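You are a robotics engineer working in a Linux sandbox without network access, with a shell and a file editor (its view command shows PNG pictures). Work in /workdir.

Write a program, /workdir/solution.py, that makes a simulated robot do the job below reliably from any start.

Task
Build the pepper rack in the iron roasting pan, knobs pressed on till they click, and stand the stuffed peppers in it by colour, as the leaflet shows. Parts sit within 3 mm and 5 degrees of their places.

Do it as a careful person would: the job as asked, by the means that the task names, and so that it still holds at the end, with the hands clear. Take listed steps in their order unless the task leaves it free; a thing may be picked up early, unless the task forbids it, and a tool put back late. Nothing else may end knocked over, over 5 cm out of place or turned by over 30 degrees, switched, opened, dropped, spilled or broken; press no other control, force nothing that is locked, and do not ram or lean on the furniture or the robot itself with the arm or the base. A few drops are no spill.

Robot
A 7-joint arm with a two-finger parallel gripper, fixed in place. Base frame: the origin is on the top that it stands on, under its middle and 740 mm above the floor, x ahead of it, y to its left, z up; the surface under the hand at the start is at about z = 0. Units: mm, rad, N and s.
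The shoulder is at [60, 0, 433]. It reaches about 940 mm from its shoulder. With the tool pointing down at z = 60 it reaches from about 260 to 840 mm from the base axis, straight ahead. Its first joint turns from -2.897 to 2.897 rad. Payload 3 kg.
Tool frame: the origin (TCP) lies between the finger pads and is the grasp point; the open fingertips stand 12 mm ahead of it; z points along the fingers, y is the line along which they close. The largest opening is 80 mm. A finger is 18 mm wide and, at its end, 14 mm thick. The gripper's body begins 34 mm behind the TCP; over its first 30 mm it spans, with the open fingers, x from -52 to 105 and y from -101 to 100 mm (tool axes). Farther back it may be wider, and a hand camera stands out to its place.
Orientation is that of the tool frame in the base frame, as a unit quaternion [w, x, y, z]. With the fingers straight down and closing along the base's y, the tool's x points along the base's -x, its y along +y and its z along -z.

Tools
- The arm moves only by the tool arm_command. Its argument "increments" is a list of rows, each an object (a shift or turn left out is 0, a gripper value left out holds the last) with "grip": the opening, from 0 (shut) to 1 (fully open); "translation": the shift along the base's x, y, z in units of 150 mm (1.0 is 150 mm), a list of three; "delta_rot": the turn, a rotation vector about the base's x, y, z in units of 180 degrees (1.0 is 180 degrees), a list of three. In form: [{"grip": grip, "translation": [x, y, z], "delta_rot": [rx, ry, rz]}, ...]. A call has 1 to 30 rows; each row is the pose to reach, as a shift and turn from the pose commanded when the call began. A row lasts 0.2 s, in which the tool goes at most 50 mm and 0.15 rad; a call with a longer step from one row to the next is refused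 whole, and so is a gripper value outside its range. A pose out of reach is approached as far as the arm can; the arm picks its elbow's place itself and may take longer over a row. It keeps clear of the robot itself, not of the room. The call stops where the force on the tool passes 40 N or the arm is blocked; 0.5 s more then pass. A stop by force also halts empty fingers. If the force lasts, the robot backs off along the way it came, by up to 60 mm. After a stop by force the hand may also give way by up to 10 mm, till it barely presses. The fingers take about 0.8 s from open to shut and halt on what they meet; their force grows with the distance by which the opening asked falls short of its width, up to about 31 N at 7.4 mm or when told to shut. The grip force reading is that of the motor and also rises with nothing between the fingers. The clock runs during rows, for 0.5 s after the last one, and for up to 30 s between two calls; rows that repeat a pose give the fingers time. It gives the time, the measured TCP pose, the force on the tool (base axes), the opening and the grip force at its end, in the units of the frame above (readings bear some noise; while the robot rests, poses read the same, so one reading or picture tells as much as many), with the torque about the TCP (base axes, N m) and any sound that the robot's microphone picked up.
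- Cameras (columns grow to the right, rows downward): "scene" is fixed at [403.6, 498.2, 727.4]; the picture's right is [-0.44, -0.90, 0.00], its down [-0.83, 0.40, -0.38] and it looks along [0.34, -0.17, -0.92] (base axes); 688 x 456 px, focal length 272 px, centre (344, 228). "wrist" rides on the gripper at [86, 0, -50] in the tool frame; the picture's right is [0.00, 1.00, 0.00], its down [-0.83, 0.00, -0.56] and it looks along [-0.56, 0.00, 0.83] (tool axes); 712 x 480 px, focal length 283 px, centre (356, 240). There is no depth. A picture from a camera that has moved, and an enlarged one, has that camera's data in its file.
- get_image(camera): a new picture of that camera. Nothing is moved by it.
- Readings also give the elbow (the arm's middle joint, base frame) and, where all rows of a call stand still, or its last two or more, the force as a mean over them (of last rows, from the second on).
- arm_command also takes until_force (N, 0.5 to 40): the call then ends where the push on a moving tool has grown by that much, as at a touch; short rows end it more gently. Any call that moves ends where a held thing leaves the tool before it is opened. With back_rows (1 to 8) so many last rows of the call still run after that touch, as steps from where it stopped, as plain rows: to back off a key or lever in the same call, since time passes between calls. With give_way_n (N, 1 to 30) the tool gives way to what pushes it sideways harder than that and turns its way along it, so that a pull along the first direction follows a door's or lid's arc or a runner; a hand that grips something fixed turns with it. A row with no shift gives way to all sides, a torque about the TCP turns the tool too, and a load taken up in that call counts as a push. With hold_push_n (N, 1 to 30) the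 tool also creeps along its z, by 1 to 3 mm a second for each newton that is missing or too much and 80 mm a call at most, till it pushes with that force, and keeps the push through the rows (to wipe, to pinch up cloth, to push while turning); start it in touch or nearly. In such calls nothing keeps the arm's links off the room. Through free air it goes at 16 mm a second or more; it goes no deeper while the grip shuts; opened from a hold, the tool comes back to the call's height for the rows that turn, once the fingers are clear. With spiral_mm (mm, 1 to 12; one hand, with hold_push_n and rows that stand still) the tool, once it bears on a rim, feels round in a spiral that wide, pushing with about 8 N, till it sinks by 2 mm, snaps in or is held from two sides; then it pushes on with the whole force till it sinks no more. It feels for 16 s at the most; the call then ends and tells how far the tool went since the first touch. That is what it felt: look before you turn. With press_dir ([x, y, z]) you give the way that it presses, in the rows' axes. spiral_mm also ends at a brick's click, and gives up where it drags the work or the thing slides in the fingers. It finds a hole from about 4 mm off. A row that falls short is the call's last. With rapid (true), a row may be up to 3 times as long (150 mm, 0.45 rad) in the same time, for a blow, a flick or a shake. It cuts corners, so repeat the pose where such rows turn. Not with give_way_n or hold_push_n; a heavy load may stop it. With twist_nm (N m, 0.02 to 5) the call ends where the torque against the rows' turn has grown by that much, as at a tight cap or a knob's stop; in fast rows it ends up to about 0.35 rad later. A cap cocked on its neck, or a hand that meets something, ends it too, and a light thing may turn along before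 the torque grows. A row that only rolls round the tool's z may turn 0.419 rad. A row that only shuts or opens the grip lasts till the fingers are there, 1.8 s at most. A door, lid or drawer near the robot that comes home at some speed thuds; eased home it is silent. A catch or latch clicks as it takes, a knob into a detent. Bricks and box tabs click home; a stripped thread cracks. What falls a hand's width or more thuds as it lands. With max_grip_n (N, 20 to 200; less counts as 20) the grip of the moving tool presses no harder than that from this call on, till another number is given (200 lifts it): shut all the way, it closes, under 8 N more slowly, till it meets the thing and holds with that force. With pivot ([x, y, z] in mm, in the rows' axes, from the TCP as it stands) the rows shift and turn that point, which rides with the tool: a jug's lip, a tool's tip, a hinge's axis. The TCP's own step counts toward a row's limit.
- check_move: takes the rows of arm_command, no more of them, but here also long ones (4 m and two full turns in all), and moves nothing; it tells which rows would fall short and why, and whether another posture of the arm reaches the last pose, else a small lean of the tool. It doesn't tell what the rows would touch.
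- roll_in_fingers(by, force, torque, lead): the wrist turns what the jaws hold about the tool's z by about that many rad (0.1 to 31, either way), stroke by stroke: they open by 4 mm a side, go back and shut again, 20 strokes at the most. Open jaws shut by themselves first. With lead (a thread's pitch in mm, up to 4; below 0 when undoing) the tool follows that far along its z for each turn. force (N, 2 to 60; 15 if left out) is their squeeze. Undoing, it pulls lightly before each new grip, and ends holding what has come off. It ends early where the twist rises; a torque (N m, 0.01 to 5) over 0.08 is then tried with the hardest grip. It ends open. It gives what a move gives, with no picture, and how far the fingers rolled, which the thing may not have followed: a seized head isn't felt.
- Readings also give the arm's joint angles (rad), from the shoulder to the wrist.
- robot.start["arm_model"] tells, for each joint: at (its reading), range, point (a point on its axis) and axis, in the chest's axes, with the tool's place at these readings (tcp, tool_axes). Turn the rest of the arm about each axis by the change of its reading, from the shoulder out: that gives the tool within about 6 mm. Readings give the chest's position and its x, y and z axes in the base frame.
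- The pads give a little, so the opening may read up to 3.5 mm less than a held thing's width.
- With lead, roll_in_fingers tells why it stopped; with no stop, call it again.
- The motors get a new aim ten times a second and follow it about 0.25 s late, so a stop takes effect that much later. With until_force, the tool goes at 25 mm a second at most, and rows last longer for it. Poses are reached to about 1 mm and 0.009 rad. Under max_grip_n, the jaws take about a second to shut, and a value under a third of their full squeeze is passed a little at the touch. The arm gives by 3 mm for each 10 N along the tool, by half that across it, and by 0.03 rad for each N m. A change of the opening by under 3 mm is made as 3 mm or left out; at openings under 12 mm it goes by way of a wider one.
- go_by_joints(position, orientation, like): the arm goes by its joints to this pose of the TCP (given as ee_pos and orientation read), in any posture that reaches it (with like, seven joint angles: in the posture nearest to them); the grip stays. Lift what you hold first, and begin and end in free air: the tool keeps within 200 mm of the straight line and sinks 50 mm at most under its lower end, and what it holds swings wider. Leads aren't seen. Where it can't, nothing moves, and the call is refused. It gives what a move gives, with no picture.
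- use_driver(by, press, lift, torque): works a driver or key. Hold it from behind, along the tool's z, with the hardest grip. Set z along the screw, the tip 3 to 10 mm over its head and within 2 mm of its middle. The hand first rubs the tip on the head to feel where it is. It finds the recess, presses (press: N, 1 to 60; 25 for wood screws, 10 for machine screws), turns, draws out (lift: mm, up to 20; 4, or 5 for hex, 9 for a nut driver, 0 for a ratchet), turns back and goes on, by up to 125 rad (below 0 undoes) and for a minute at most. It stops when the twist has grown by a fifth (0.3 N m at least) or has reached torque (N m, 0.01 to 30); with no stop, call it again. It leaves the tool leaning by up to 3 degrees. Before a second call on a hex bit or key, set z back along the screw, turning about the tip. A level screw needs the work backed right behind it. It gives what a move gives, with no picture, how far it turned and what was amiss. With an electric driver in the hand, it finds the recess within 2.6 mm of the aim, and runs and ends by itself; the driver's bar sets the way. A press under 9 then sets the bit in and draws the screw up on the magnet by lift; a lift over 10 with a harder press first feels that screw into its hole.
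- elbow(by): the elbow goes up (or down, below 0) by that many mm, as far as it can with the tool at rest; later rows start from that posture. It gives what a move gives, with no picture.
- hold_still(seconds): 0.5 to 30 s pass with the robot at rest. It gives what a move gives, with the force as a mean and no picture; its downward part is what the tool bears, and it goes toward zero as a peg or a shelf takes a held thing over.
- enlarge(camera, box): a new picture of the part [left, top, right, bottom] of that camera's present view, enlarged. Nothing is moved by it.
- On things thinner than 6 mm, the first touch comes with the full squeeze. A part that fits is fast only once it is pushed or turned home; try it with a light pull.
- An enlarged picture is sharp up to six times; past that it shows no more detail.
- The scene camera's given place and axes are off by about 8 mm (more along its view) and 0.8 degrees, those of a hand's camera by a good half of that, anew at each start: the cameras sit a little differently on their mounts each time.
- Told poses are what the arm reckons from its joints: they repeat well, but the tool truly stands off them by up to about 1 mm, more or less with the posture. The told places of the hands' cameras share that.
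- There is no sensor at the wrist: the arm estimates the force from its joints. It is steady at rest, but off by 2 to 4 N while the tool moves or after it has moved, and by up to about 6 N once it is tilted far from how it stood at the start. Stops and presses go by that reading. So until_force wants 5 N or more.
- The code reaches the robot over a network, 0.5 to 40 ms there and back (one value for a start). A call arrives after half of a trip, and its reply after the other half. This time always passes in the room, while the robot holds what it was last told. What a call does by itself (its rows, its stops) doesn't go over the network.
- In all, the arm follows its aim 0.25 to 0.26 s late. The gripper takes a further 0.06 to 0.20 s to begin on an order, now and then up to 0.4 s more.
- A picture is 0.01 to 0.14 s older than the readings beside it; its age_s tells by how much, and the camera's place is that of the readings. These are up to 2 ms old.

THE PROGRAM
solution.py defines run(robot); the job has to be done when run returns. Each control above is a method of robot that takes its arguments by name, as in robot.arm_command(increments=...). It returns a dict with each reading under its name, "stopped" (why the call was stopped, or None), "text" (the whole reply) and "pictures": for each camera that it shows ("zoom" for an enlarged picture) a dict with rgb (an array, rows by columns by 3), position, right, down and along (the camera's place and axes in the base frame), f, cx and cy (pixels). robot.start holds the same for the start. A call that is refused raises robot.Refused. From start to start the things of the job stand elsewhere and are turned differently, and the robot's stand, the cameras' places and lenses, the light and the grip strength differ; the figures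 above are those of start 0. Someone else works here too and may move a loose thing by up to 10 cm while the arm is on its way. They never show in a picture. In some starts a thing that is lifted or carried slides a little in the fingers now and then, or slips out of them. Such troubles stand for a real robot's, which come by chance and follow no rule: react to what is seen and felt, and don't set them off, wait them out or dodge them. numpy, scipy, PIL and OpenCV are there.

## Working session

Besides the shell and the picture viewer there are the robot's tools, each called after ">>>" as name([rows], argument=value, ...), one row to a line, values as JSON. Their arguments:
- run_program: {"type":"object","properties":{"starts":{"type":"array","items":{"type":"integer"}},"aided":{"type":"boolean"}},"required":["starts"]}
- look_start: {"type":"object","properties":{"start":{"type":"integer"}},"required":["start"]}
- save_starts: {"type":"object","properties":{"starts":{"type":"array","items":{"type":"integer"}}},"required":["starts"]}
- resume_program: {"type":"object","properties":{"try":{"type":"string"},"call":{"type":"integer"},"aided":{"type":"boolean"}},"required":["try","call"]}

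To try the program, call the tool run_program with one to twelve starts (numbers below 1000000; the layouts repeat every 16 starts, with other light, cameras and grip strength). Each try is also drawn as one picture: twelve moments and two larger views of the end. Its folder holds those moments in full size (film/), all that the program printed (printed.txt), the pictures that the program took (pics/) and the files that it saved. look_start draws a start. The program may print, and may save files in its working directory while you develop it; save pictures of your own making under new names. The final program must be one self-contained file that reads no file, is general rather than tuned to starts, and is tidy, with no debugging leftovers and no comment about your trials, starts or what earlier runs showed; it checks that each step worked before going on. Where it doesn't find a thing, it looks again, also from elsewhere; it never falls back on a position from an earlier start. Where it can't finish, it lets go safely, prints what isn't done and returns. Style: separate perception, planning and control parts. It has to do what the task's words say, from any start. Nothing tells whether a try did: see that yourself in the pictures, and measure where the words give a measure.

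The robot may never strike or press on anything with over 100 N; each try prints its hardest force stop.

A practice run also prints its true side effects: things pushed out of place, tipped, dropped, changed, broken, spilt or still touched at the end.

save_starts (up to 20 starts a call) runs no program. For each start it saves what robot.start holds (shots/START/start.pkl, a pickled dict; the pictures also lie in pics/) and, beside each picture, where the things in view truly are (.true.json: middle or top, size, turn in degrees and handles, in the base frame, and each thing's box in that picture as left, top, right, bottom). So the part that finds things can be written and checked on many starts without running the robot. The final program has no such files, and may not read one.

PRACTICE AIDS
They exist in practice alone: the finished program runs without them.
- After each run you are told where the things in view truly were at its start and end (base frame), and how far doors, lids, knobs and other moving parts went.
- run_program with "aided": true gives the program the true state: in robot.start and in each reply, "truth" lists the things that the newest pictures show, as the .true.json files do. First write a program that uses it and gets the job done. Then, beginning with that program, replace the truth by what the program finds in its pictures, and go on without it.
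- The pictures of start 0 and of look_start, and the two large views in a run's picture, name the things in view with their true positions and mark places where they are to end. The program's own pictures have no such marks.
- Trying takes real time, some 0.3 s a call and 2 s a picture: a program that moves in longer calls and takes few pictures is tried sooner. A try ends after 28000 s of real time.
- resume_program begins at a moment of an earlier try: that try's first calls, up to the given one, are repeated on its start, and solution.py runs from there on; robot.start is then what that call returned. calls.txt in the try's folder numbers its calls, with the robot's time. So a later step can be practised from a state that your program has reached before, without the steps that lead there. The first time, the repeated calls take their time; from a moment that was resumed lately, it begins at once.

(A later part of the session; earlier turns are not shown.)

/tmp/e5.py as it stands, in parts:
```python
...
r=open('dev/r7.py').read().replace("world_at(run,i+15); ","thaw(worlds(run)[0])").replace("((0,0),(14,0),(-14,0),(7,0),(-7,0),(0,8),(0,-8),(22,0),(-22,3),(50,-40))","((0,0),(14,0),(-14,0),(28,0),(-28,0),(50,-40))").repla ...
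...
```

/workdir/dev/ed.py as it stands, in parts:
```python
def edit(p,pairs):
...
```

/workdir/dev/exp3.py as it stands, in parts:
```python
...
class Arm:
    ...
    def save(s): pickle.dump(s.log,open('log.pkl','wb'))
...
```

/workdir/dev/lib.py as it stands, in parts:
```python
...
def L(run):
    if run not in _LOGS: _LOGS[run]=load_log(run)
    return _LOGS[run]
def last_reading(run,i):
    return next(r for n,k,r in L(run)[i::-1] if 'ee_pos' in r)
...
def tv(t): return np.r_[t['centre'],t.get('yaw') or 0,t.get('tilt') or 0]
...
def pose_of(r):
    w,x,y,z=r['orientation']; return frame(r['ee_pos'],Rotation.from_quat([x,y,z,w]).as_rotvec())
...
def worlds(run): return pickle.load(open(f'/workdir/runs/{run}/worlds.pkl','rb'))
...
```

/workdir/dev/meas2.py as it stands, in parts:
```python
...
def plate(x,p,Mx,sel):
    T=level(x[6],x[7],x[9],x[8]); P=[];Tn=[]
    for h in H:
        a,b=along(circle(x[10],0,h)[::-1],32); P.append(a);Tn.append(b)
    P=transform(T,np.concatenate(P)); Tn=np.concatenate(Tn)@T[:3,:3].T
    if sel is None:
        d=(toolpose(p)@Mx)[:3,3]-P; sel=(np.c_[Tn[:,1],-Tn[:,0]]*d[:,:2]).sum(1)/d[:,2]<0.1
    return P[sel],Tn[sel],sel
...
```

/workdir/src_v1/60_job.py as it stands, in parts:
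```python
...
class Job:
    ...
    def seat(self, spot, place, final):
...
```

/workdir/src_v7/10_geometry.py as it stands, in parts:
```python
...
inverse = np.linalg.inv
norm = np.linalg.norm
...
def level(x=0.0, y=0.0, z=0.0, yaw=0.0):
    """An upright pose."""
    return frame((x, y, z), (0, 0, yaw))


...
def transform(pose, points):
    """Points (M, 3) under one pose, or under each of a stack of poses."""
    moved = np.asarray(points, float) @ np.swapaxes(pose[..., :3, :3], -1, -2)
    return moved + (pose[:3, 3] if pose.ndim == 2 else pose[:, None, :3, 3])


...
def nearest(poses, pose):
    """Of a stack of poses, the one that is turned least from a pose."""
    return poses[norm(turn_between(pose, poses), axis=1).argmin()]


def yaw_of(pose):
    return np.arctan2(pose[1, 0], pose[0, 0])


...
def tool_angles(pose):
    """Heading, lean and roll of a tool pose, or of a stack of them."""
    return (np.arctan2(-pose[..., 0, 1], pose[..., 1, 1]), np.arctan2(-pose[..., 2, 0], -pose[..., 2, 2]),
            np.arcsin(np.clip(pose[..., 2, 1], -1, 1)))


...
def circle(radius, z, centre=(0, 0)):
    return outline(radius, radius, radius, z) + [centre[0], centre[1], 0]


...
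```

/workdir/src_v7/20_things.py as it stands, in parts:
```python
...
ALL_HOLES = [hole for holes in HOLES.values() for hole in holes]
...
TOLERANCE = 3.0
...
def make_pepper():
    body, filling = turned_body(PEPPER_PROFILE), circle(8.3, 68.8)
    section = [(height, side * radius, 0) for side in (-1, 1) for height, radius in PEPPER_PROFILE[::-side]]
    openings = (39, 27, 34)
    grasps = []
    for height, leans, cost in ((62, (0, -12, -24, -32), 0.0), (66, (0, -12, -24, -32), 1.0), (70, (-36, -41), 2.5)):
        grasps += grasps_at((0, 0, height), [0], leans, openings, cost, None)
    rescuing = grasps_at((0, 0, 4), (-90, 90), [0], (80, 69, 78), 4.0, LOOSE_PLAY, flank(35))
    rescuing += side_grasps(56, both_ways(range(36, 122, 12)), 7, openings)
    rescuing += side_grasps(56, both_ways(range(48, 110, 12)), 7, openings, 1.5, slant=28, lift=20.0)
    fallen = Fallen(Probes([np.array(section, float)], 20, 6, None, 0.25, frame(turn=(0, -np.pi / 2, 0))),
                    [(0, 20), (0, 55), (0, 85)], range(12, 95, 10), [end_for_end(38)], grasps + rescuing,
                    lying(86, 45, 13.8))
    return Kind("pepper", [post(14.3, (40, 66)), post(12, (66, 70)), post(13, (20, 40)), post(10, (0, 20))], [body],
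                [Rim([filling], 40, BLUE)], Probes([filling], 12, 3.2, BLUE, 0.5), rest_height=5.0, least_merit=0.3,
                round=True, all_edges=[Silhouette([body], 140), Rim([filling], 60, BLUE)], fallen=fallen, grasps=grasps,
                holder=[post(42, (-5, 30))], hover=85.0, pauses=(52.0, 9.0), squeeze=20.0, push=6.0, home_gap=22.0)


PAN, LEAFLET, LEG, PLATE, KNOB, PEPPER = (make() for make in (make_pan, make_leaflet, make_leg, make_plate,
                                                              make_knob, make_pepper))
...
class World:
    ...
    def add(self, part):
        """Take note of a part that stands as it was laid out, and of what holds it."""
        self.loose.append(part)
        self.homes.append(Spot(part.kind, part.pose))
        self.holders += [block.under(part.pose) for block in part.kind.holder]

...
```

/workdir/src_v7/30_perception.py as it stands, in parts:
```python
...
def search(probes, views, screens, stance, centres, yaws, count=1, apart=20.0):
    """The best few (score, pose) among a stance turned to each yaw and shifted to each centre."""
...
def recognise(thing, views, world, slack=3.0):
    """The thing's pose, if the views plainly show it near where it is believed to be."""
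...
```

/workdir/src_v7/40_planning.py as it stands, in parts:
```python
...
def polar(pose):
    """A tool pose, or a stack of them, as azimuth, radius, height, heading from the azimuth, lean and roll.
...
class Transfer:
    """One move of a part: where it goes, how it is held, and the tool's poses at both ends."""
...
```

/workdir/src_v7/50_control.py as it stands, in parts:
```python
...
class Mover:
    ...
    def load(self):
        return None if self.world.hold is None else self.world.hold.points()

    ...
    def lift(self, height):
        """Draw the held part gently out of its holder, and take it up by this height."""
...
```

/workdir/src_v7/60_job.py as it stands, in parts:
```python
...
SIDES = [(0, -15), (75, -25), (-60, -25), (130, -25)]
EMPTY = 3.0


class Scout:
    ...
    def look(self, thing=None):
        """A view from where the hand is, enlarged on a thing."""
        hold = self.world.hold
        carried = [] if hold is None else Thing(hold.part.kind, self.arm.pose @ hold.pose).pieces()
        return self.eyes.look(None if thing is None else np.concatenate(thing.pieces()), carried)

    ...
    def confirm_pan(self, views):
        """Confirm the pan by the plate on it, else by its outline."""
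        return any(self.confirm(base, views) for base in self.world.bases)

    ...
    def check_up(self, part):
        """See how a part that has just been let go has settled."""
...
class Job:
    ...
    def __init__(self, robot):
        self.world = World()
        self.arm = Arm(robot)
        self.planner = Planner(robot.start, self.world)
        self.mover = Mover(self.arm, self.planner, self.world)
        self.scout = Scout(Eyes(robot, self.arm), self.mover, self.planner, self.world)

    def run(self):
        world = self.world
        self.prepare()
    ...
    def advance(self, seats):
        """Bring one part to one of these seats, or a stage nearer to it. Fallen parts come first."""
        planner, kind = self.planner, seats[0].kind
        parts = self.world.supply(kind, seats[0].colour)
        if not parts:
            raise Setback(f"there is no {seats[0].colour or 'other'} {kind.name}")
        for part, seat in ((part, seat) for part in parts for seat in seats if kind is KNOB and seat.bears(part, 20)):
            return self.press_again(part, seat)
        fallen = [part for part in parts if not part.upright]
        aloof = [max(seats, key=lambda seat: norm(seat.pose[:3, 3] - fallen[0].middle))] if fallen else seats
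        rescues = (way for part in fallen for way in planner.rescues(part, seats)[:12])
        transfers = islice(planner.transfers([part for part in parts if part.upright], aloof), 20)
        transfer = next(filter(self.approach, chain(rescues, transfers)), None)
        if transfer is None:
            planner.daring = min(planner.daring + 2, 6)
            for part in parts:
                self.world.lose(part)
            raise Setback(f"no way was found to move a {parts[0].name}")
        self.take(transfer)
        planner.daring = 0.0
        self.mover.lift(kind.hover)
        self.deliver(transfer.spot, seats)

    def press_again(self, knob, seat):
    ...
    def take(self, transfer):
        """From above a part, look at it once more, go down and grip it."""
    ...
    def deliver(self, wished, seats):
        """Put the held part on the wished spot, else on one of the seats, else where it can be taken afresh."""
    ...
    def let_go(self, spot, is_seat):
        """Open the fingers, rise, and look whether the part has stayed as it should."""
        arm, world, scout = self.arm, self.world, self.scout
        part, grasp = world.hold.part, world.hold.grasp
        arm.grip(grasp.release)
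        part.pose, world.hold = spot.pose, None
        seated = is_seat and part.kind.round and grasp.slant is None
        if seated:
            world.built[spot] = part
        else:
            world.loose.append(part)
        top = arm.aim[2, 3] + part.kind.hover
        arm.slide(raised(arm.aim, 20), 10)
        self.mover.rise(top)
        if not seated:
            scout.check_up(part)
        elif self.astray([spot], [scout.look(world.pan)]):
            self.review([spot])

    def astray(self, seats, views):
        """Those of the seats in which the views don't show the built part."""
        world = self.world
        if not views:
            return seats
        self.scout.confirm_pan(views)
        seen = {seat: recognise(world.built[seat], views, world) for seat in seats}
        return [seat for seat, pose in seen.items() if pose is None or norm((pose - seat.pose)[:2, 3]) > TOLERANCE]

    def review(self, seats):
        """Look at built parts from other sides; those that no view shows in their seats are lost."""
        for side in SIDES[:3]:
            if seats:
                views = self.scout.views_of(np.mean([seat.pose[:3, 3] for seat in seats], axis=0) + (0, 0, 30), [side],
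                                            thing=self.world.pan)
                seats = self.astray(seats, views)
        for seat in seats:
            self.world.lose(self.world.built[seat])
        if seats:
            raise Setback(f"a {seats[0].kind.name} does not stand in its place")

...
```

View /workdir/dev/ends033.png

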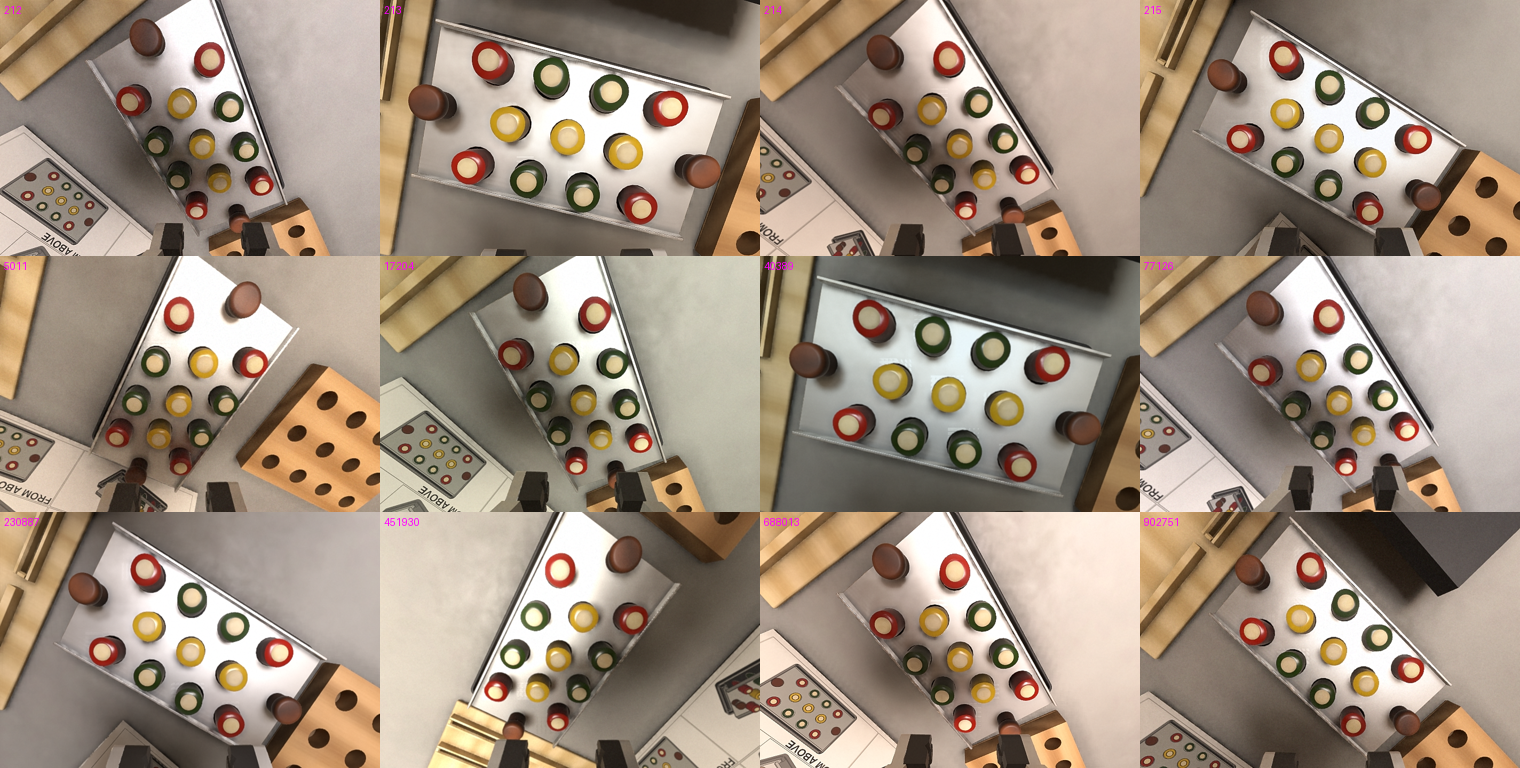

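View /workdir/dev/s451930.png

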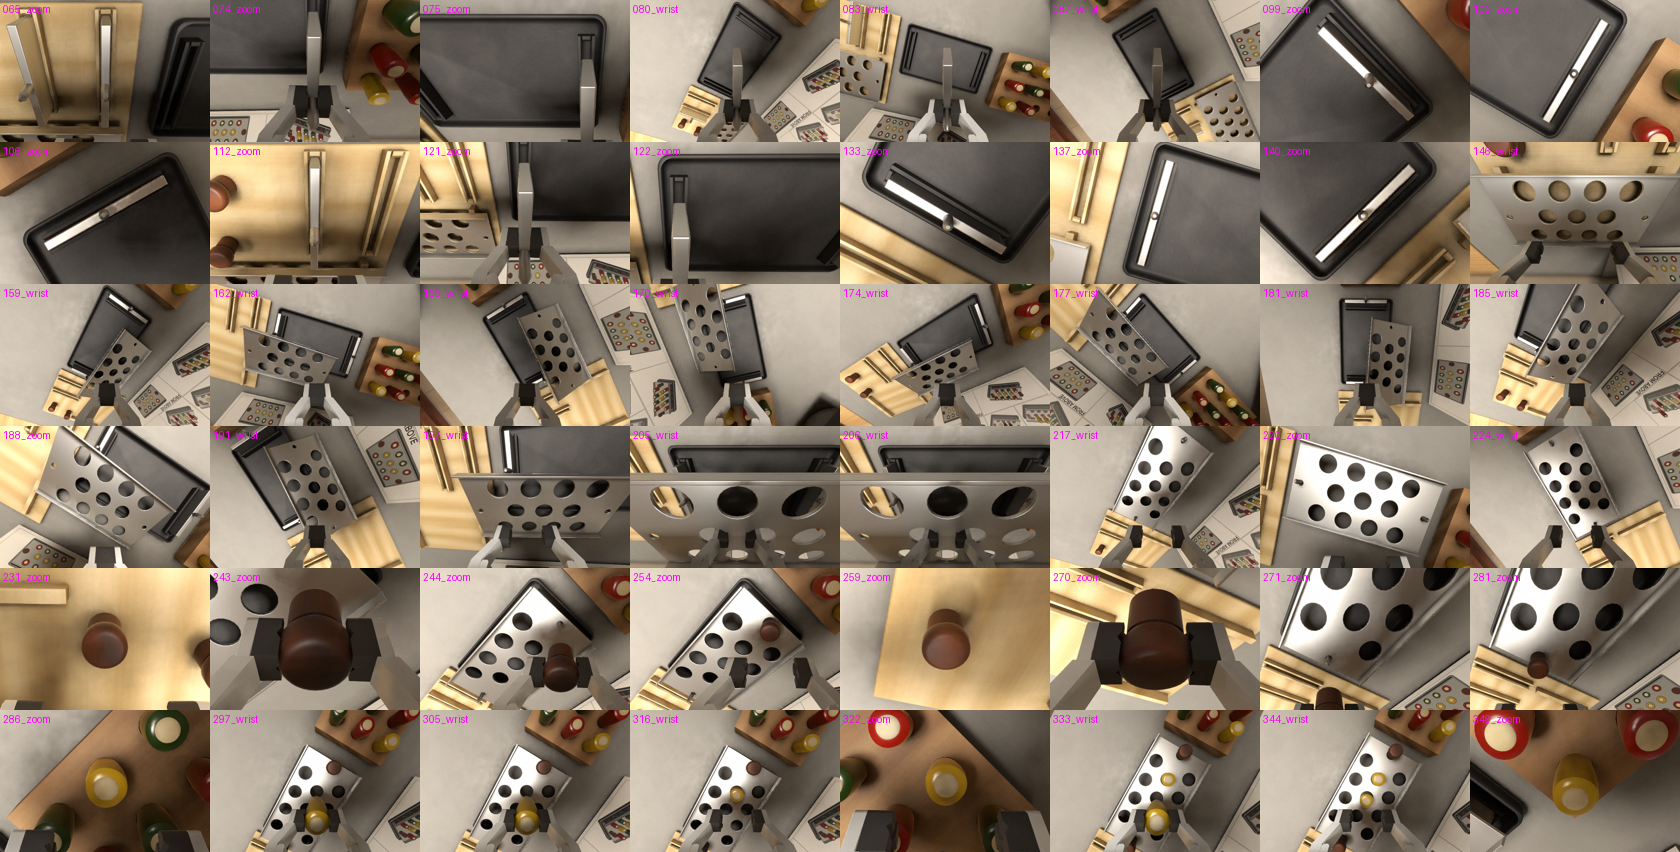

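```bash
cd /workdir && cat dev/p2.py | cut -c1-260; echo ------; cat dev/lib.py | cut -c1-220 | head -60; echo -----; cat dev/spy.py | cut -c1-220; ls runs | sed 's/_start.*//' | uniq -c | tail -16 | tr '\n' ' '
```

```text
exec(open('/workdir/dev/lib.py').read())
import re
allr=[]
for run in sorted(os.path.basename(p) for a in sys.argv[1:] for p in glob.glob(f'/workdir/runs/{a}_*')):
    log=L(run); fin=[t for n,k,r in log[-14:] for t in r.get('truth') or []]
    W=worlds(run)
    if len(W[-1]['built'])<15: continue
    pan=tv([t for t in fin if 'roasting' in t['name']][-1]); plate=tv([t for t in fin if 'holed' in t['name']][-1])
    P=level(*pan[:2],0,yaw_of(W[0]['pan'])); peps={}
    for t in fin:
        if t['name']=='stuffed pepper':
            q=transform(inverse(P),tv(t)[:3])[:2]; s=min(ALL_HOLES,key=lambda s:norm(q-s)); peps[s]=q-s
    S=np.array(list(peps),float); E=np.array(list(peps.values())); mean=E.mean(0); rot=((S[:,0]*E[:,1]-S[:,1]*E[:,0]).sum()/(S**2).sum())
    res=E-mean-rot*np.c_[-S[:,1],S[:,0]]
    B=[d['pan'] for d in W if len(d['built'])>=6]; b=np.mean([transform(inverse(P),p[:3,3])[:2] for p in B],0)
    print(run[4:],'first',transform(inverse(P),W[0]['pan'][:3,3])[:2].round(1),'plate',transform(inverse(P),plate[:3])[:2].round(1),'belief',b.round(1),'peppers',mean.round(1),'rot %.1f'%np.degrees(rot),'scatter',res.std(0).round(1),'max %.1f'%norm(E,axis=1).m
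    lines=open(f'/workdir/runs/{run}/out.txt').read().splitlines()
    for j,l in enumerate(lines):
        if 'seated' in l and j+2<len(lines) and 'pepper sup' in lines[j+2]:
            i=int(re.match(r'\[(\d+)\]',l).group(1)); T=pose_of(last_reading(run,i)); h,le,_=tool_angles(T)
            off=np.array(eval(re.search(r'(\[[-\d., ]+\]) \S+$',lines[j+2]).group(1))); seat=np.array(eval(re.search(r'seated (\[.*?\])',l).group(1)))
            R=level(yaw=-h)[:2,:2]; s=min(peps,key=lambda s:norm(transform(P,[*s,0])[:2]-T[:2,3]))
            pl=transform(inverse(P),plate[:3])[:2]
            allr.append(np.r_[np.degrees(le),R@P[:2,:2]@peps[s],R@P[:2,:2]@(peps[s]-pl),R@off,R@seat[:2],seat[2]])
a=np.array(allr); print('lean | vs pan | vs plate | seen | tool at seat (heading frame)')
for lo,hi in((-5,5),(-15,-5),(-28,-15),(-50,-28)):
    m=(a[:,0]>lo)&(a[:,0]<=hi); print(lo,hi,m.sum(),a[m].mean(0)[1:],'sd',a[m].std(0)[1:])
print(np.corrcoef(a[:,[1,3,5,7]].T).round(2)); print(np.corrcoef(a[:,[2,4,6,8]].T).round(2))
------
import glob,pickle,json,os,time,sys
import numpy as np
for _f in sorted(glob.glob('/workdir/src/*.py')): exec(compile(open(_f).read(),_f,'exec'))
np.set_printoptions(suppress=True,linewidth=200,precision=2)
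def draw(view,items,size=None):
    im=view.rgb[:,:,::-1].copy(); im[view.mask==0]=(im[view.mask==0]*0.6+[60,0,60]).astype(np.uint8)
    for edges,pose in items:
        for e in edges:
            P,_=e.trace(pose,view)
            for u in view.project(transform(pose,P)):
                if abs(u).max()<3000: cv2.circle(im,tuple((u*16).astype(int).tolist()),12,(255,255,0),-1,cv2.LINE_AA,4)
    return im if size is None else cv2.resize(im,size,interpolation=cv2.INTER_AREA)
def sheet(ims,cols,out='/workdir/m0.png'):
    ims=[cv2.resize(i,ims[0].shape[1::-1]) for i in ims]
    while len(ims)%cols: ims.append(0*ims[0])
    cv2.imwrite(out,np.vstack([np.hstack(ims[i:i+cols]) for i in range(0,len(ims),cols)]))
def label(im,t): cv2.putText(im,str(t),(3,16),0,0.55,(255,0,255),2); return im
def xyt(T): return np.r_[T[:3,3],np.degrees(yaw_of(T))].round(1)
def load_log(run):
    run="/workdir/runs/"+run
    log=pickle.load(open(run+'/log.pkl','rb')); files=sorted((f for f in glob.glob(run+'/pics/*.png')),key=lambda f:int(os.path.basename(f).split('_')[0]))
    files=[f for f in files if not os.path.basename(f).startswith('000_')]
    k=0
    for i,(n,kw,r) in enumerate(log):
        for c,p in (r.get('pictures') or {}).items():
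            if i==0: p['file']=f'{run}/pics/000_{c}.png'
            else: p['file']=files[k]; k+=1
    return log
def with_rgb(r):
    r=dict(r)
    if r.get('pictures'): r['pictures']={c:dict(p,rgb=cv2.imread(p['file'])[:,:,::-1].copy()) for c,p in r['pictures'].items()}
    return r
class EndOfLog(BaseException): pass
class Replay:
    """feeds a logged run back to the program"""
    class Refused(Exception): pass
    def __init__(s,run,stop=None):
        s.log=load_log(run); s.i=0; s.start=with_rgb(s.log[0][2]); s.stop=stop or len(s.log)
    def __getattr__(s,name):
        def call(**kw):
            s.i+=1
            if s.i>=min(s.stop,len(s.log)): raise EndOfLog
            n,k,r=s.log[s.i]
            if n!=name: raise EndOfLog(f'diverged at {s.i}: {name} for {n}')
            if 'refused' in r: raise s.Refused(r['refused'])
            return with_rgb(r)
        return call
def pics(run,idx,cols=3,size=(534,360),out='/workdir/m0.png'):
    log=load_log(run); ims=[]
    for i in idx:
        for p in (log[i][2].get('pictures') or {}).values(): ims.append(label(cv2.resize(cv2.imread(p['file']),size,interpolation=cv2.INTER_AREA),i))
    sheet(ims,cols,out)
def calls(run,a=0,b=None):
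    for i,(n,kw,r) in list(enumerate(load_log(run)))[a:b]:
        if n in('get_image','enlarge'): print(i,n); continue
        o={k:v for k,v in kw.items() if k not in('increments','position','orientation','like')}
        print(i,n[:8],len(kw.get('increments',[])),o or '',r.get('time_s'),r.get('ee_pos'),r.get('wrist_force'),r.get('gripper_width'),r.get('heard') or '',(r.get('stopped') or r.get('refused') or '')[:150],[k for k in r
_LOGS={}
def L(run):
    if run not in _LOGS: _LOGS[run]=load_log(run)
-----


# ---- practice only: logs every call and hides the truth from the program
import pickle as _pk, traceback as _tb, time as _tm
_real_run = run
LOG = []
class _Spy:
    def __init__(s, robot):
        s._r = robot; s.Refused = robot.Refused
        s.start = {k: v for k, v in robot.start.items() if k != "truth"}
        s._keep("start", {}, robot.start)
    def _keep(s, name, kw, r):
        r = dict(r)
        if r.get("pictures"):
            r["pictures"] = {c: {k: v for k, v in dict(p).items() if k != "rgb"} for c, p in r["pictures"].items()}
        LOG.append((name, kw, r))
    def __getattr__(s, name):
        def call(**kw):
            try: r = getattr(s._r, name)(**kw)
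            except s.Refused as e:
                LOG.append((name, kw, {"refused": str(e)})); raise
            s._keep(name, kw, r)
            return {k: v for k, v in r.items() if k != "truth"}
        return call
def run(robot):
    import sys, io, contextlib
    class Tee(io.TextIOBase):
        def write(s, t):
            if t.strip() and (not LINES or LINES[-1].endswith("\n")): LINES.append(f"[{len(LOG)-1}] ")
            LINES.append(t); return len(t)
    LINES = []
    t0 = _tm.process_time()
    try:
        with contextlib.redirect_stdout(Tee()):
            _real_run(_Spy(robot))
    except SystemExit: pass
    except Exception:
        LINES.append(_tb.format_exc())
    finally:
        _pk.dump(LOG, open("log.pkl", "wb"))
        text = "".join(LINES); open("out.txt", "w").write(text)
        print("cpu", round(_tm.process_time() - t0), "calls", len(LOG), "|".join(l[:70] for l in text.splitlines() if "etback" in l or "Giving" in l or "Error" in l or "is built" in l)[-300:])
      5 018       6 019       6 020      12 021      10 022       8 023       6 024       8 025       8 026       8 027       8 028       1 029       2 030      12 031      12 032      12 033 
```

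```bash
cd /workdir && cat > dev/p3.py <<'EOF'
exec(open('/workdir/dev/lib.py').read())
import re
rows=[];names=[]
for run in sorted(os.path.basename(p) for a in sys.argv[1:] for p in glob.glob(f'/workdir/runs/{a}_*')):
    try: log=L(run); W=worlds(run)
    except Exception as e: continue
    fin=[t for n,k,r in log[-14:] for t in r.get('truth') or []]
    if len(W[-1]['built'])<15 or not fin: continue
    pan=tv([t for t in fin if 'roasting' in t['name']][-1]); plate=tv([t for t in fin if 'holed' in t['name']][-1])
    P=level(*pan[:2],0,yaw_of(W[0]['pan'])); peps={}
    for t in fin:
        if t['name']=='stuffed pepper':
            q=transform(inverse(P),tv(t)[:3])[:2]; s=min(ALL_HOLES,key=lambda s:norm(q-s)); peps[s]=q-s
    lines=open(f'/workdir/runs/{run}/out.txt').read().splitlines()
    for j,l in enumerate(lines):
        if 'seated' in l and j+2<len(lines) and 'pepper sup' in lines[j+2]:
            i=int(re.match(r'\[(\d+)\]',l).group(1)); T=pose_of(last_reading(run,i)); h,le,_=tool_angles(T)
            off=np.array(eval(re.search(r'(\[[-\d., ]+\]) \S+$',lines[j+2]).group(1)))
            R=level(yaw=-h)[:2,:2]; s=min(peps,key=lambda s:norm(transform(P,[*s,0])[:2]-T[:2,3]))
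            pl=transform(inverse(P),plate[:3])[:2]
            rows.append(np.r_[np.degrees(le),np.degrees(polar(T)[3]),polar(T)[1],R@P[:2,:2]@peps[s],R@P[:2,:2]@(peps[s]-pl),R@off]); names.append(run)
a=np.array(rows); r=norm(a[:,3:5],axis=1); seen=norm(a[:,7:9],axis=1)
print(len(a),'peppers',len(set(names)),'tries; over 2/2.5/3:',(r>2).sum(),(r>2.5).sum(),(r>3).sum(),'seen over 1.3/1.5/1.8/2:',[(seen>x).sum() for x in(1.3,1.5,1.8,2)])
for i in np.argsort(-r)[:16]: print(names[i],a[i].round(1),'%.1f'%r[i],'%.1f'%seen[i])
for lo,hi in((-140,-45),(-45,45),(45,135),(135,230)):
    m=(a[:,1]>lo)&(a[:,1]<=hi); print('heading',lo,hi,m.sum(),a[m].mean(0)[3:],'sd',a[m].std(0)[3:])
EOF
OMP_NUM_THREADS=1 python dev/p3.py 019 020 021 022 023 024 025 026 027 028 031 2>&1 | cut -c1-170 | tail -24; sed -n 1,60p dev/hooks.py | cut -c1-200
```

```text
  arrmean = um.true_divide(arrmean, div, out=arrmean,
numpy/_core/_methods.py:211: RuntimeWarning: invalid value encountered in d
  ret = um.true_divide(
495 peppers 45 tries; over 2/2.5/3: 71 18 5 seen over 1.3/1.5/1.8/2: [np.int64(50), np.int64(24), np.int64(8), np.int64(4)]
021_start98 [-12.  -36.2 318.9   3.4   1.3   2.7   0.5   1.3   0.3] 3.6 1.3
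021_start101 [-32.  -27.  205.8   3.4   0.6   1.4   0.7   1.2  -0.2] 3.5 1.2
021_start101 [-11.9 -28.2 307.6   3.2   0.3   1.2   0.3   0.6   0.5] 3.2 0.8
021_start98 [-31.9 -48.3 252.7   2.3   2.1   1.7   1.3   1.    0.7] 3.1 1.2
021_start98 [-12.3  -0.6 302.6   3.    0.6   2.    0.5   0.9  -0.4] 3.1 0.9
021_start96 [ -0.   -5.5 549.5  -2.8   1.   -2.1  -0.2  -1.7  -0.1] 3.0 1.7
031_start170 [  0.    1.2 487.7  -2.4  -1.8  -2.6  -0.8  -2.1  -1.3] 3.0 2.5
021_start96 [ -0.  115.9 418.6   2.8   0.7   1.4   0.7   0.6   0.1] 2.9 0.6
021_start98 [  0.1 -42.7 350.7   2.9   0.3   2.2  -0.4   1.2  -0.2] 2.9 1.3
023_start124 [-32.3  -1.9 254.6   1.5   2.4   1.4   1.    0.3   1.5] 2.8 1.5
023_start126 [-11.6  -4.2 291.1   2.7  -0.5   1.4   0.    0.9  -0.3] 2.8 0.9
021_start105 [-31.7 -40.3 459.4  -2.5  -1.   -1.6  -0.7  -1.7   0.1] 2.7 1.7
024_start127 [-31.6  -1.9 244.3   2.7  -0.4   1.8   0.1   1.   -0.5] 2.7 1.1
021_start100 [-24.2  -3.9 443.1  -2.6   0.6  -1.5   1.4  -1.5  -0.1] 2.7 1.6
025_start135 [-23.6 -34.4 221.4   2.6  -0.3   1.2  -0.4   1.3  -0.4] 2.7 1.3
021_start96 [  0.1 122.5 505.5   2.6  -0.3   1.1  -0.3   0.3  -0.7] 2.6 0.8
heading -140 -45 135 [ 0.28 -0.22  0.27  0.08 -0.02  0.04] sd [0.94 0.84 0.74 0.8  0.59 0.55]
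heading -45 45 283 [ 0.47  0.15  0.26  0.06 -0.02 -0.07] sd [1.08 0.78 0.82 0.79 0.7  0.58]
heading 45 135 77 [ 0.23  0.5   0.34  0.14  0.07 -0.03] sd [0.94 0.89 0.75 0.82 0.54 0.59]
heading 135 230 0 [nan nan nan nan nan nan] sd [nan nan nan nan nan nan]

# ---- practice only: prints the measures behind each decision
DEV = []
def _r(a, n=1): return np.round(a, n).tolist()
_locate = locate
_in_find = [0]
def locate(thing, views, world, slack=4.0, mount_freedom=FIXED):
    r, c = _locate(thing, views, world, slack, mount_freedom)
    if _in_find[0]: _in_find.append((round(float(r.support), 2), round(float(c), 2), *r.pose[:2, 3].round().astype(int).tolist()))
    else: print(" see", thing.name, "sup %.2f clear %.2f doubt %.2f" % (r.support, c, r.doubt), _r((r.pose - thing.pose)[:2, 3]), _r(np.degrees(wrap(yaw_of(r.pose) - yaw_of(thing.pose)))))
    return r, c
_rp = recognise_base
_fit = fit
def recognise_base(base, views, world, slack):
    global fit
    got = []; _in_find[0] = 1
    def fit(*a, **k):
        r = _fit(*a, **k); got.append("%.2f/%.2f/%.0f" % (r.support, r.doubt, r.evidence)); return r
    try: pose = _rp(base, views, world, slack)
    finally: fit = _fit; _in_find[:] = [0]
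    print(" pan", base.name, len(views), *got, "NO" if pose is None else "kept" if pose is base.pose else (_r((pose - world.pan.pose)[:2, 3]), _r(np.degrees(wrap(yaw_of(pose) - yaw_of(world.pan.pose))
    return pose
_mp = Scout.measure_pan
def _mp2(self, views):
    before = self.world.pan.pose; ok = _mp(self, views)
    print(" measure pan", len(views), ok, _r((self.world.pan.pose - before)[:2, 3])); return ok
Scout.measure_pan = _mp2
_find = find
def find(kind, views, world, centre, radius, count=1, *a, **k):
    _in_find[:] = [1]
    try: found = _find(kind, views, world, centre, radius, count, *a, **k)
    finally: _in_find[0] = 0
    print("find", kind.name, len(found), "of", count, [(t.colour or "")[:1] + str(t.pose[:3, 3].round().astype(int).tolist()) for t, _ in found], "|", _in_find[1:count + 4])
    return found
_fih = fit_in_hand
def fit_in_hand(hold, view):
    r = _fih(hold, view); tool = view.carrier
    pivot = level(*tool[:3, 3], tool_angles(tool)[0]); ch = inverse(pivot) @ r.pose @ inverse(tool @ hold.taken) @ pivot
    print(" hand", hold.part.name, "sup %.2f doubt %.2f" % (r.support, r.doubt), _r(ch[:3, 3]), _r(np.degrees(turn_between(np.eye(4), ch))))
    DEV.append((len(LOG) - 1, hold.part.kind.name, hold.taken, view.camera.mount, hold.grasp.play, tool, r.pose))
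    return r
def _d(kind, T): return f"{transform(T, kind.middle).round().astype(int).tolist()} az{np.degrees(np.arctan2(T[1,2],T[0,2])):.0f} tilt{np.degrees(tilt_of(T)):.0f}"
_refit = refit
_in_ff = [0]
def refit(part, views, world, slack):
    r, c = _refit(part, views, world, slack)
    if _in_ff[0]: _in_ff.append(f"{r.support:.2f}/{c:.2f}{_d(part.kind, r.pose)}")
    else: print(" refit", part.name, "sup %.2f clear %.2f doubt %.2f ev %.0f" % (r.support, c, r.doubt, r.evidence), _d(part.kind, r.pose), len(views))
    return r, c
_ff = find_fallen
def find_fallen(part, views, world, centre, radius, ceiling):
    _in_ff[:] = [1]
    try: found = _ff(part, views, world, centre, radius, ceiling)
    finally: _in_ff[0] = 0
    print("fallen", part.name, radius, len(found), " ".join(_in_ff[1:4]))
    return found
_take = Job.take
def _take2(self, t):
    g = t.grasp
    print("TAKE", t.part.name, round(t.cost, 1), _r(np.degrees(polar(t.pick)[3:6]), 0), _r(np.degrees(polar(t.place)[3:5]), 0), _r(g.tool[:3, 3]), "" if g in t.part.kind.grasps else f"phi{np.degrees(t
```

```bash
cd /workdir && grep -n -A4 "seated" runs/031_start170/out.txt | sed -n 26,44p | cut -c1-150; cat > dev/p4.py <<'EOF'
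exec(open('/workdir/dev/lib.py').read())
import re
rows=[];names=[]
for run in sorted(os.path.basename(p) for a in sys.argv[1:] for p in glob.glob(f'/workdir/runs/{a}_*')):
    try: log=L(run); W=worlds(run)
    except Exception as e: continue
    fin=[t for n,k,r in log[-14:] for t in r.get('truth') or []]
    if len(W[-1]['built'])<15 or not fin: continue
    pan=tv([t for t in fin if 'roasting' in t['name']][-1]); plate=tv([t for t in fin if 'holed' in t['name']][-1])
    P=level(*pan[:2],0,yaw_of(W[0]['pan'])); peps={}
    for t in fin:
        if t['name']=='stuffed pepper':
            q=transform(inverse(P),tv(t)[:3])[:2]; s=min(ALL_HOLES,key=lambda s:norm(q-s)); peps[s]=q-s
    lines=open(f'/workdir/runs/{run}/out.txt').read().splitlines()
    mine=[]
    for j,l in enumerate(lines):
        if 'seated' in l and j+2<len(lines) and 'pepper sup' in lines[j+2]:
            m=re.search(r'\((\[.*?\]), (\S+)\)',lines[j+1])
            if not m: continue
            i=int(re.match(r'\[(\d+)\]',l).group(1)); T=pose_of(last_reading(run,i)); h,le,_=tool_angles(T)
            off=np.array(eval(re.search(r'(\[[-\d., ]+\]) \S+$',lines[j+2]).group(1)))
            s=min(peps,key=lambda s:norm(transform(P,[*s,0])[:2]-T[:2,3]))
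            yaw=np.radians((float(m.group(2))+90)%180-90); v=P[:2,:2]@s
            pv=np.array(eval(m.group(1)))+yaw*np.array([-v[1],v[0]])
            mine.append((le,h,P[:2,:2]@peps[s],off,pv,plate[:2]-pan[:2]))
    mean=np.mean([m[4] for m in mine],0) if mine else 0
    for le,h,e,off,pv,tp in mine:
        R=level(yaw=-h)[:2,:2]; rows.append(np.r_[np.degrees(le),R@e,R@off,R@pv,R@mean,R@tp]); names.append(run)
a=np.array(rows); np.save('/workdir/dev/p4.npy',a); print(len(a),len(set(names)))
for k,ax in enumerate('xy'):
    e=a[:,1+k]; print(ax,'true mean %.2f sd %.2f'%(e.mean(),e.std()),'plate seen: mean %.2f sd %.2f'%(a[:,5+k].mean(),a[:,5+k].std()),'true plate sd %.2f'%a[:,9+k].std())
    for cols in([3],[3,5],[3,5,7]):
        X=np.c_[np.ones(len(a)),a[:,[c+k for c in cols]]]; w=np.linalg.lstsq(X,e,rcond=None)[0]; print('  ',cols,w,'resid %.2f'%(e-X@w).std())
    d=e-a[:,9+k]-(a[:,3+k]-a[:,5+k]); print('   vs plate, true minus seen: mean %.2f sd %.2f'%(d.mean(),d.std()))
EOF
OMP_NUM_THREADS=1 python dev/p4.py 022 023 024 025 026 027 028 031 2>&1 | cut -c1-170 | tail -14;OMP_NUM_THREADS=1 python dev/p4.py 021 2>&1 | cut -c1-170 | tail -14
```

```text
53-[191]  pan plate 1 0.99/0.08/67 ([0.3, -0.6], -0.4)
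54-[191]  see knob sup 0.79 clear 0.71 doubt 0.16 [1.6, -1.4] 0.0
55-[195] TAKE yellow pepper 3.9 [-12.0, -24.0, 0.0] [-5.0, -24.0] [0.0, 0.0, 66.0]  245.7
56-[196]  see yellow pepper sup 0.88 clear 0.88 doubt 0.06 [-0.2, 0.3] 0.0
--
58:[212]  seated [0.9, -0.3, 0.0] [] True
59-[216]  pan plate 1 1.00/0.11/92 ([0.5, -0.9], -0.3)
60-[216]  see yellow pepper sup 0.72 clear 0.88 doubt 0.23 [0.4, -0.2] 0.0
61-[221] TAKE yellow pepper 3.1 [-43.0, -32.0, 0.0] [-2.0, -32.0] [0.0, 0.0, 66.0]  275.7
62-[222]  see yellow pepper sup 0.88 clear 0.87 doubt 0.06 [-0.6, 0.6] 0.0
--
64:[238]  seated [-0.1, 0.1, -0.2] [] True
65-[242]  pan plate 1 0.99/0.12/88 ([-0.0, -0.8], -0.3)
66-[242]  see yellow pepper sup 0.75 clear 0.89 doubt 0.26 [-1.5, -0.7] 0.0
67-[246] TAKE yellow pepper 0.7 [-14.0, -0.0, 0.0] [1.0, -0.0] [0.0, 0.0, 62.0]  303.5
68-[247]  see yellow pepper sup 1.00 clear 0.75 doubt 0.05 [-0.1, 0.2] 0.0
--
70:[262]  seated [-0.8, -0.1, 0.4] [] True
71-[266]  pan plate 1 0.98/0.06/99 ([0.3, -0.7], -0.4)
354 33
x true mean 0.34 sd 0.90 plate seen: mean 0.05 sd 0.42 true plate sd 0.64
   [3] [0.38 0.98] resid 0.67
   [3, 5] [ 0.39  1.01 -0.12] resid 0.66
   [3, 5, 7] [ 0.39  1.   -0.3   0.33] resid 0.66
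   vs plate, true minus seen: mean 0.34 sd 0.54
y true mean 0.03 sd 0.82 plate seen: mean -0.11 sd 0.38 true plate sd 0.60
   [3] [0.09 0.93] resid 0.62
   [3, 5] [ 0.05  1.   -0.36] resid 0.61
   [3, 5, 7] [ 0.03  1.01 -0.17 -0.36] resid 0.61
   vs plate, true minus seen: mean -0.00 sd 0.55
130 12
x true mean 0.48 sd 1.32 plate seen: mean -0.02 sd 0.32 true plate sd 0.86
   [3] [0.36 1.39] resid 0.88
   [3, 5] [0.36 1.43 0.28] resid 0.87
   [3, 5, 7] [ 0.37  1.42  0.5  -0.95] resid 0.86
   vs plate, true minus seen: mean 0.22 sd 0.70
y true mean 0.31 sd 0.86 plate seen: mean 0.03 sd 0.37 true plate sd 0.80
   [3] [0.29 0.68] resid 0.77
   [3, 5] [0.29 0.71 0.13] resid 0.76
   [3, 5, 7] [ 0.32  0.76  0.29 -1.16] resid 0.75
   vs plate, true minus seen: mean 0.14 sd 0.77
```

```bash
cd /workdir && OMP_NUM_THREADS=1 python dev/p4.py 022 023 024 025 026 027 028 031 >/dev/null 2>&1; python - <<'EOF'
import numpy as np
a=np.load('/workdir/dev/p4.npy')
for lo,hi in((-5,5),(-15,-5),(-28,-15),(-50,-28)):
    m=(a[:,0]>lo)&(a[:,0]<=hi); le=np.radians(-a[m,0].mean())
    tan=(86*np.cos(le)-50*np.sin(le))/(86*np.sin(le)+50*np.cos(le)+78)
    d=a[m,1]-a[m,3]; dp=a[m,1]-a[m,9]-(a[m,3]-a[m,5])
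    print(lo,hi,m.sum(),'tan %.2f'%tan,'true-seen %.2f +- %.2f'%(d.mean(),d.std()/np.sqrt(m.sum())),'vs plate %.2f +- %.2f'%(dp.mean(),dp.std()/np.sqrt(m.sum())),'seen %.2f'%a[m,3].mean(),'plate seen %.2f'%a[m,5].mean())
s=np.hypot(a[:,3],a[:,4]); print([(t,round((s>t).mean(),3)) for t in(1.2,1.4,1.5,1.6,1.8,2)])
EOF
ls dev | tr '\n' ' '; sed -n 60,90p dev/lib.py | cut -c1-200; sed -n 60,100p dev/hooks.py | cut -c1-200
```

```text
-5 5 129 tan 0.67 true-seen 0.31 +- 0.06 vs plate 0.46 +- 0.05 seen -0.12 plate seen 0.05
-15 -5 80 tan 0.51 true-seen 0.49 +- 0.07 vs plate 0.35 +- 0.06 seen -0.01 plate seen 0.10
-28 -15 71 tan 0.37 true-seen 0.29 +- 0.08 vs plate 0.23 +- 0.06 seen -0.03 plate seen 0.02
-50 -28 74 tan 0.28 true-seen 0.49 +- 0.08 vs plate 0.23 +- 0.05 seen 0.02 plate seen 0.01
[(1.2, np.float64(0.136)), (1.4, np.float64(0.056)), (1.5, np.float64(0.04)), (1.6, np.float64(0.031)), (1.8, np.float64(0.014)), (2, np.float64(0.006))]
b1.py b10.py b11.py b12.py b2.py b3.py b4.py b5.py b6.py b7.py b8.py b9.py cal_009_start13.pkl cal_009_start9.pkl cal_014_start0.pkl cal_014_start10.pkl cal_014_start15.pkl cal_014_start3.pkl cal_014_start5.pkl cal_015_start11.pkl cal_015_start12.pkl cal_015_start14.pkl cal_015_start22.pkl cal_015_start24.pkl cal_015_start7.pkl cal_016_start1.pkl cal_016_start11.pkl cal_016_start12.pkl cal_016_start2.pkl cal_016_start22.pkl cal_016_start24.pkl cal_017_start1.pkl cal_017_start11.pkl cal_017_start8.pkl cfg.py checks.pkl chk.py drop.py ed.py ends.py ends032.png ends033.png exp3.py exp5.py exp6.py exp_flip.py exp_lib.py exp_start.py hooks.py leaflets.pkl lib.py m1.py m1b.py m2.py m3.py m4.py m5.py m6.py m7.py meas.py meas2.py mount4.npy p1.py p2.py p3.py p4.npy p4.py panx.npy q.py r1.py r2.py r3.py r4.py r5.py r6.py r7.py r8.py r9.py s1.py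 s2.py s203.png s207.png s210.png s451930.png show.py spy.py stats.py t1.py t10.py t11.py t12.py t13.py t14.py t15.py t2.py t3.py t4.py t5.py t6.py t7.py t8.py t9.py w1.py w2.py world_009_start13.pkl world_009_start9.pkl world_014_start0.pkl world_014_start10.pkl world_014_start15.pkl world_014_start3.pkl world_014_start5.pkl world_015_start14.pkl world_015_start7.pkl world_016_start1.pkl world_016_start11.pkl world_016_start12.pkl world_016_start2.pkl world_016_start22.pkl world_016_start24.pkl world_017_start1.pkl world_017_start11.pkl world_017_start8.pkl     if run not in _LOGS: _LOGS[run]=load_log(run)
    return _LOGS[run]
def last_reading(run,i):
    return next(r for n,k,r in L(run)[i::-1] if 'ee_pos' in r)
def told_mount(run):
    s=L(run)[0][2]; tool=frame(s['ee_pos'],Rotation.from_matrix(np.transpose(s['arm_model']['tool_axes'])).as_rotvec())
    return inverse(tool)@camera_pose(s['pictures']['wrist'])
def view_at(run,i,mount):
    p=list(with_rgb(L(run)[i][2])['pictures'].values())[0]; r=last_reading(run,i)
    tool=camera_pose(p)@inverse(told_mount(run)); tool[:3,3]=r['ee_pos']
    return View(p,Camera(mount),tool).without([transform(tool,box_corners(*s)) for s in finger_spans(r['gripper_width'])])
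def dev_of(run): return pickle.load(open(f'/workdir/runs/{run}/dev.pkl','rb'))
KINDS={k.name:k for k in(LEG,PLATE,KNOB,PEPPER)}
def tv(t): return np.r_[t['centre'],t.get('yaw') or 0,t.get('tilt') or 0]
def truth_at(run,i,name=''):
    return [(t['name'],tv(t).tolist()) for t in (L(run)[i][2].get('truth') or []) if name in t['name']]
def truth_moves(run,name='',limit=25):
    """places of things that were not seen before"""
    seen={}; n=0
    for i,(c,k,r) in enumerate(L(run)):
        for t in r.get('truth') or []:
            p=tv(t); old=seen.setdefault(t['name'],[])
            if name in t['name'] and all(norm(p[:3]-o[:3])>3 or abs(p[4]-o[4])>3 for o in old):
                old.append(p)
                if i>0 and n<limit: n+=1; print(' ',i,t['name'],p)
TRUE_NAME={'leg':'rack leg','plate':'holed plate','knob':'wooden knob','pepper':'stuffed pepper','pan':'iron roasting pan'}
CENTRE_Z={'leg':30,'plate':6.5,'knob':16,'pepper':35,'pan':10}
def pose_of(r):
    w,x,y,z=r['orientation']; return frame(r['ee_pos'],Rotation.from_quat([x,y,z,w]).as_rotvec())
def carries(run):
    """for each spell in which something is held: rows of (call, part centre in a level frame at the TCP, yaw from heading, tilt)"""
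    print("TAKE", t.part.name, round(t.cost, 1), _r(np.degrees(polar(t.pick)[3:6]), 0), _r(np.degrees(polar(t.place)[3:5]), 0), _r(g.tool[:3, 3]), "" if g in t.part.kind.grasps else f"phi{np.degrees(t
    _take(self, t)
Job.take = _take2
_let = Job.let_go
def _let2(self, spot, final):
    print(" seated", _r((self.arm.pose - self.placing(spot))[:3, 3]), self.arm.sounds, final)
    _let(self, spot, final)
Job.let_go = _let2
WORLDS = []
_advance = Job.advance
def _advance2(self, seats):
    w = self.world; every = [s for st in w.steps for s in st]; f = lambda ts: [(t.kind.name, t.pose, t.colour) for t in ts]
    WORLDS.append(dict(call=len(LOG) - 1, pan=w.pan.pose, leaflet=w.leaflet.pose, board=w.board, homes=[(s.kind.name, s.pose) for s in w.homes],
                       loose=f(w.loose), lost=f(w.lost), built=[every.index(s) for s in w.built], mount=self.scout.eyes.camera.mount))
    return _advance(self, seats)
Job.advance = _advance2
_run0 = run
def run(robot):
    try: _run0(robot)
    finally:
        robot.get_image(camera="scene"); _pk.dump(DEV, open("dev.pkl", "wb")); _pk.dump(WORLDS, open("worlds.pkl", "wb"))
```

```bash
cd /workdir && python - <<'EOF'
exec(open('dev/ed.py').read())
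edit('src/20_things.py',[("circle(8.3, 68.8)","circle(8.3, 68.1)")])
edit('src/60_job.py',[
("EMPTY = 3.0\n","EMPTY = 3.0\nOFF_CENTRE = 1.6\n"),
("""self.mover, self.planner, self.world)

    def run(self):""","""self.mover, self.planner, self.world)
        self.reseated = set()

    def run(self):"""),
("""        self.take(transfer)
        planner.daring = 0.0
        self.mover.lift(kind.hover)
        self.deliver(transfer.spot, seats)
""","""        self.carry_out(transfer, seats)

    def carry_out(self, transfer, seats):
        self.take(transfer)
        self.planner.daring = 0.0
        self.mover.lift(transfer.part.kind.hover)
        self.deliver(transfer.spot, seats)

    def reseat(self, seat, grasp):
        \"\"\"From above a pepper that stands off the middle of its hole, take it again and set it down afresh.\"\"\"
        self.reseated.add(seat)
        pepper, pick = self.world.built.pop(seat), nearest(seat.poses @ grasp.tool, self.arm.aim)
        self.world.loose.append(pepper)
        self.carry_out(Transfer(pepper, seat, grasp, pick, pick, 0.0), [seat])
"""),
("""        if not seated:
            scout.check_up(part)
        elif self.astray([spot], [scout.look(world.pan)]):
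            self.review([spot])

    def astray(self, seats, views):
        \"\"\"Those of the seats in which the views don't show the built part.\"\"\"
        world = self.world
        if not views:
            return seats
        self.scout.confirm_pan(views)
        seen = {seat: recognise(world.built[seat], views, world) for seat in seats}
        return [seat for seat, pose in seen.items() if pose is None or norm((pose - seat.pose)[:2, 3]) > TOLERANCE]
""","""        if not seated:
            return scout.check_up(part)
        offset = self.offsets([spot], [scout.look(world.pan)])[spot]
        if OFF_CENTRE < offset < np.inf and grasp in PEPPER.grasps and spot not in self.reseated:
            self.reseat(spot, grasp)
        elif offset > TOLERANCE:
            self.review([spot])

    def offsets(self, seats, views):
        \"\"\"How far from each of these seats the views show the built part; infinite where they don't show it.\"\"\"
        world = self.world
        self.scout.confirm_pan(views)
        seen = {seat: recognise(world.built[seat], views, world) if views else None for seat in seats}
        return {seat: np.inf if pose is None else norm((pose - seat.pose)[:2, 3]) for seat, pose in seen.items()}
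"""),
("                seats = self.astray(seats, views)\n","                seats = [seat for seat, offset in self.offsets(seats, views).items() if offset > TOLERANCE]\n"),
])
EOF
grep -n "astray" src/*.py dev/hooks.py dev/drop.py; awk 'length>120' src/*.py
printf '\nOFF_CENTRE = 0.8\n' > dev/tight.py; ./mk.sh dev/hooks.py dev/tight.py dev/spy.py
```

```text
2186 solution.py
```

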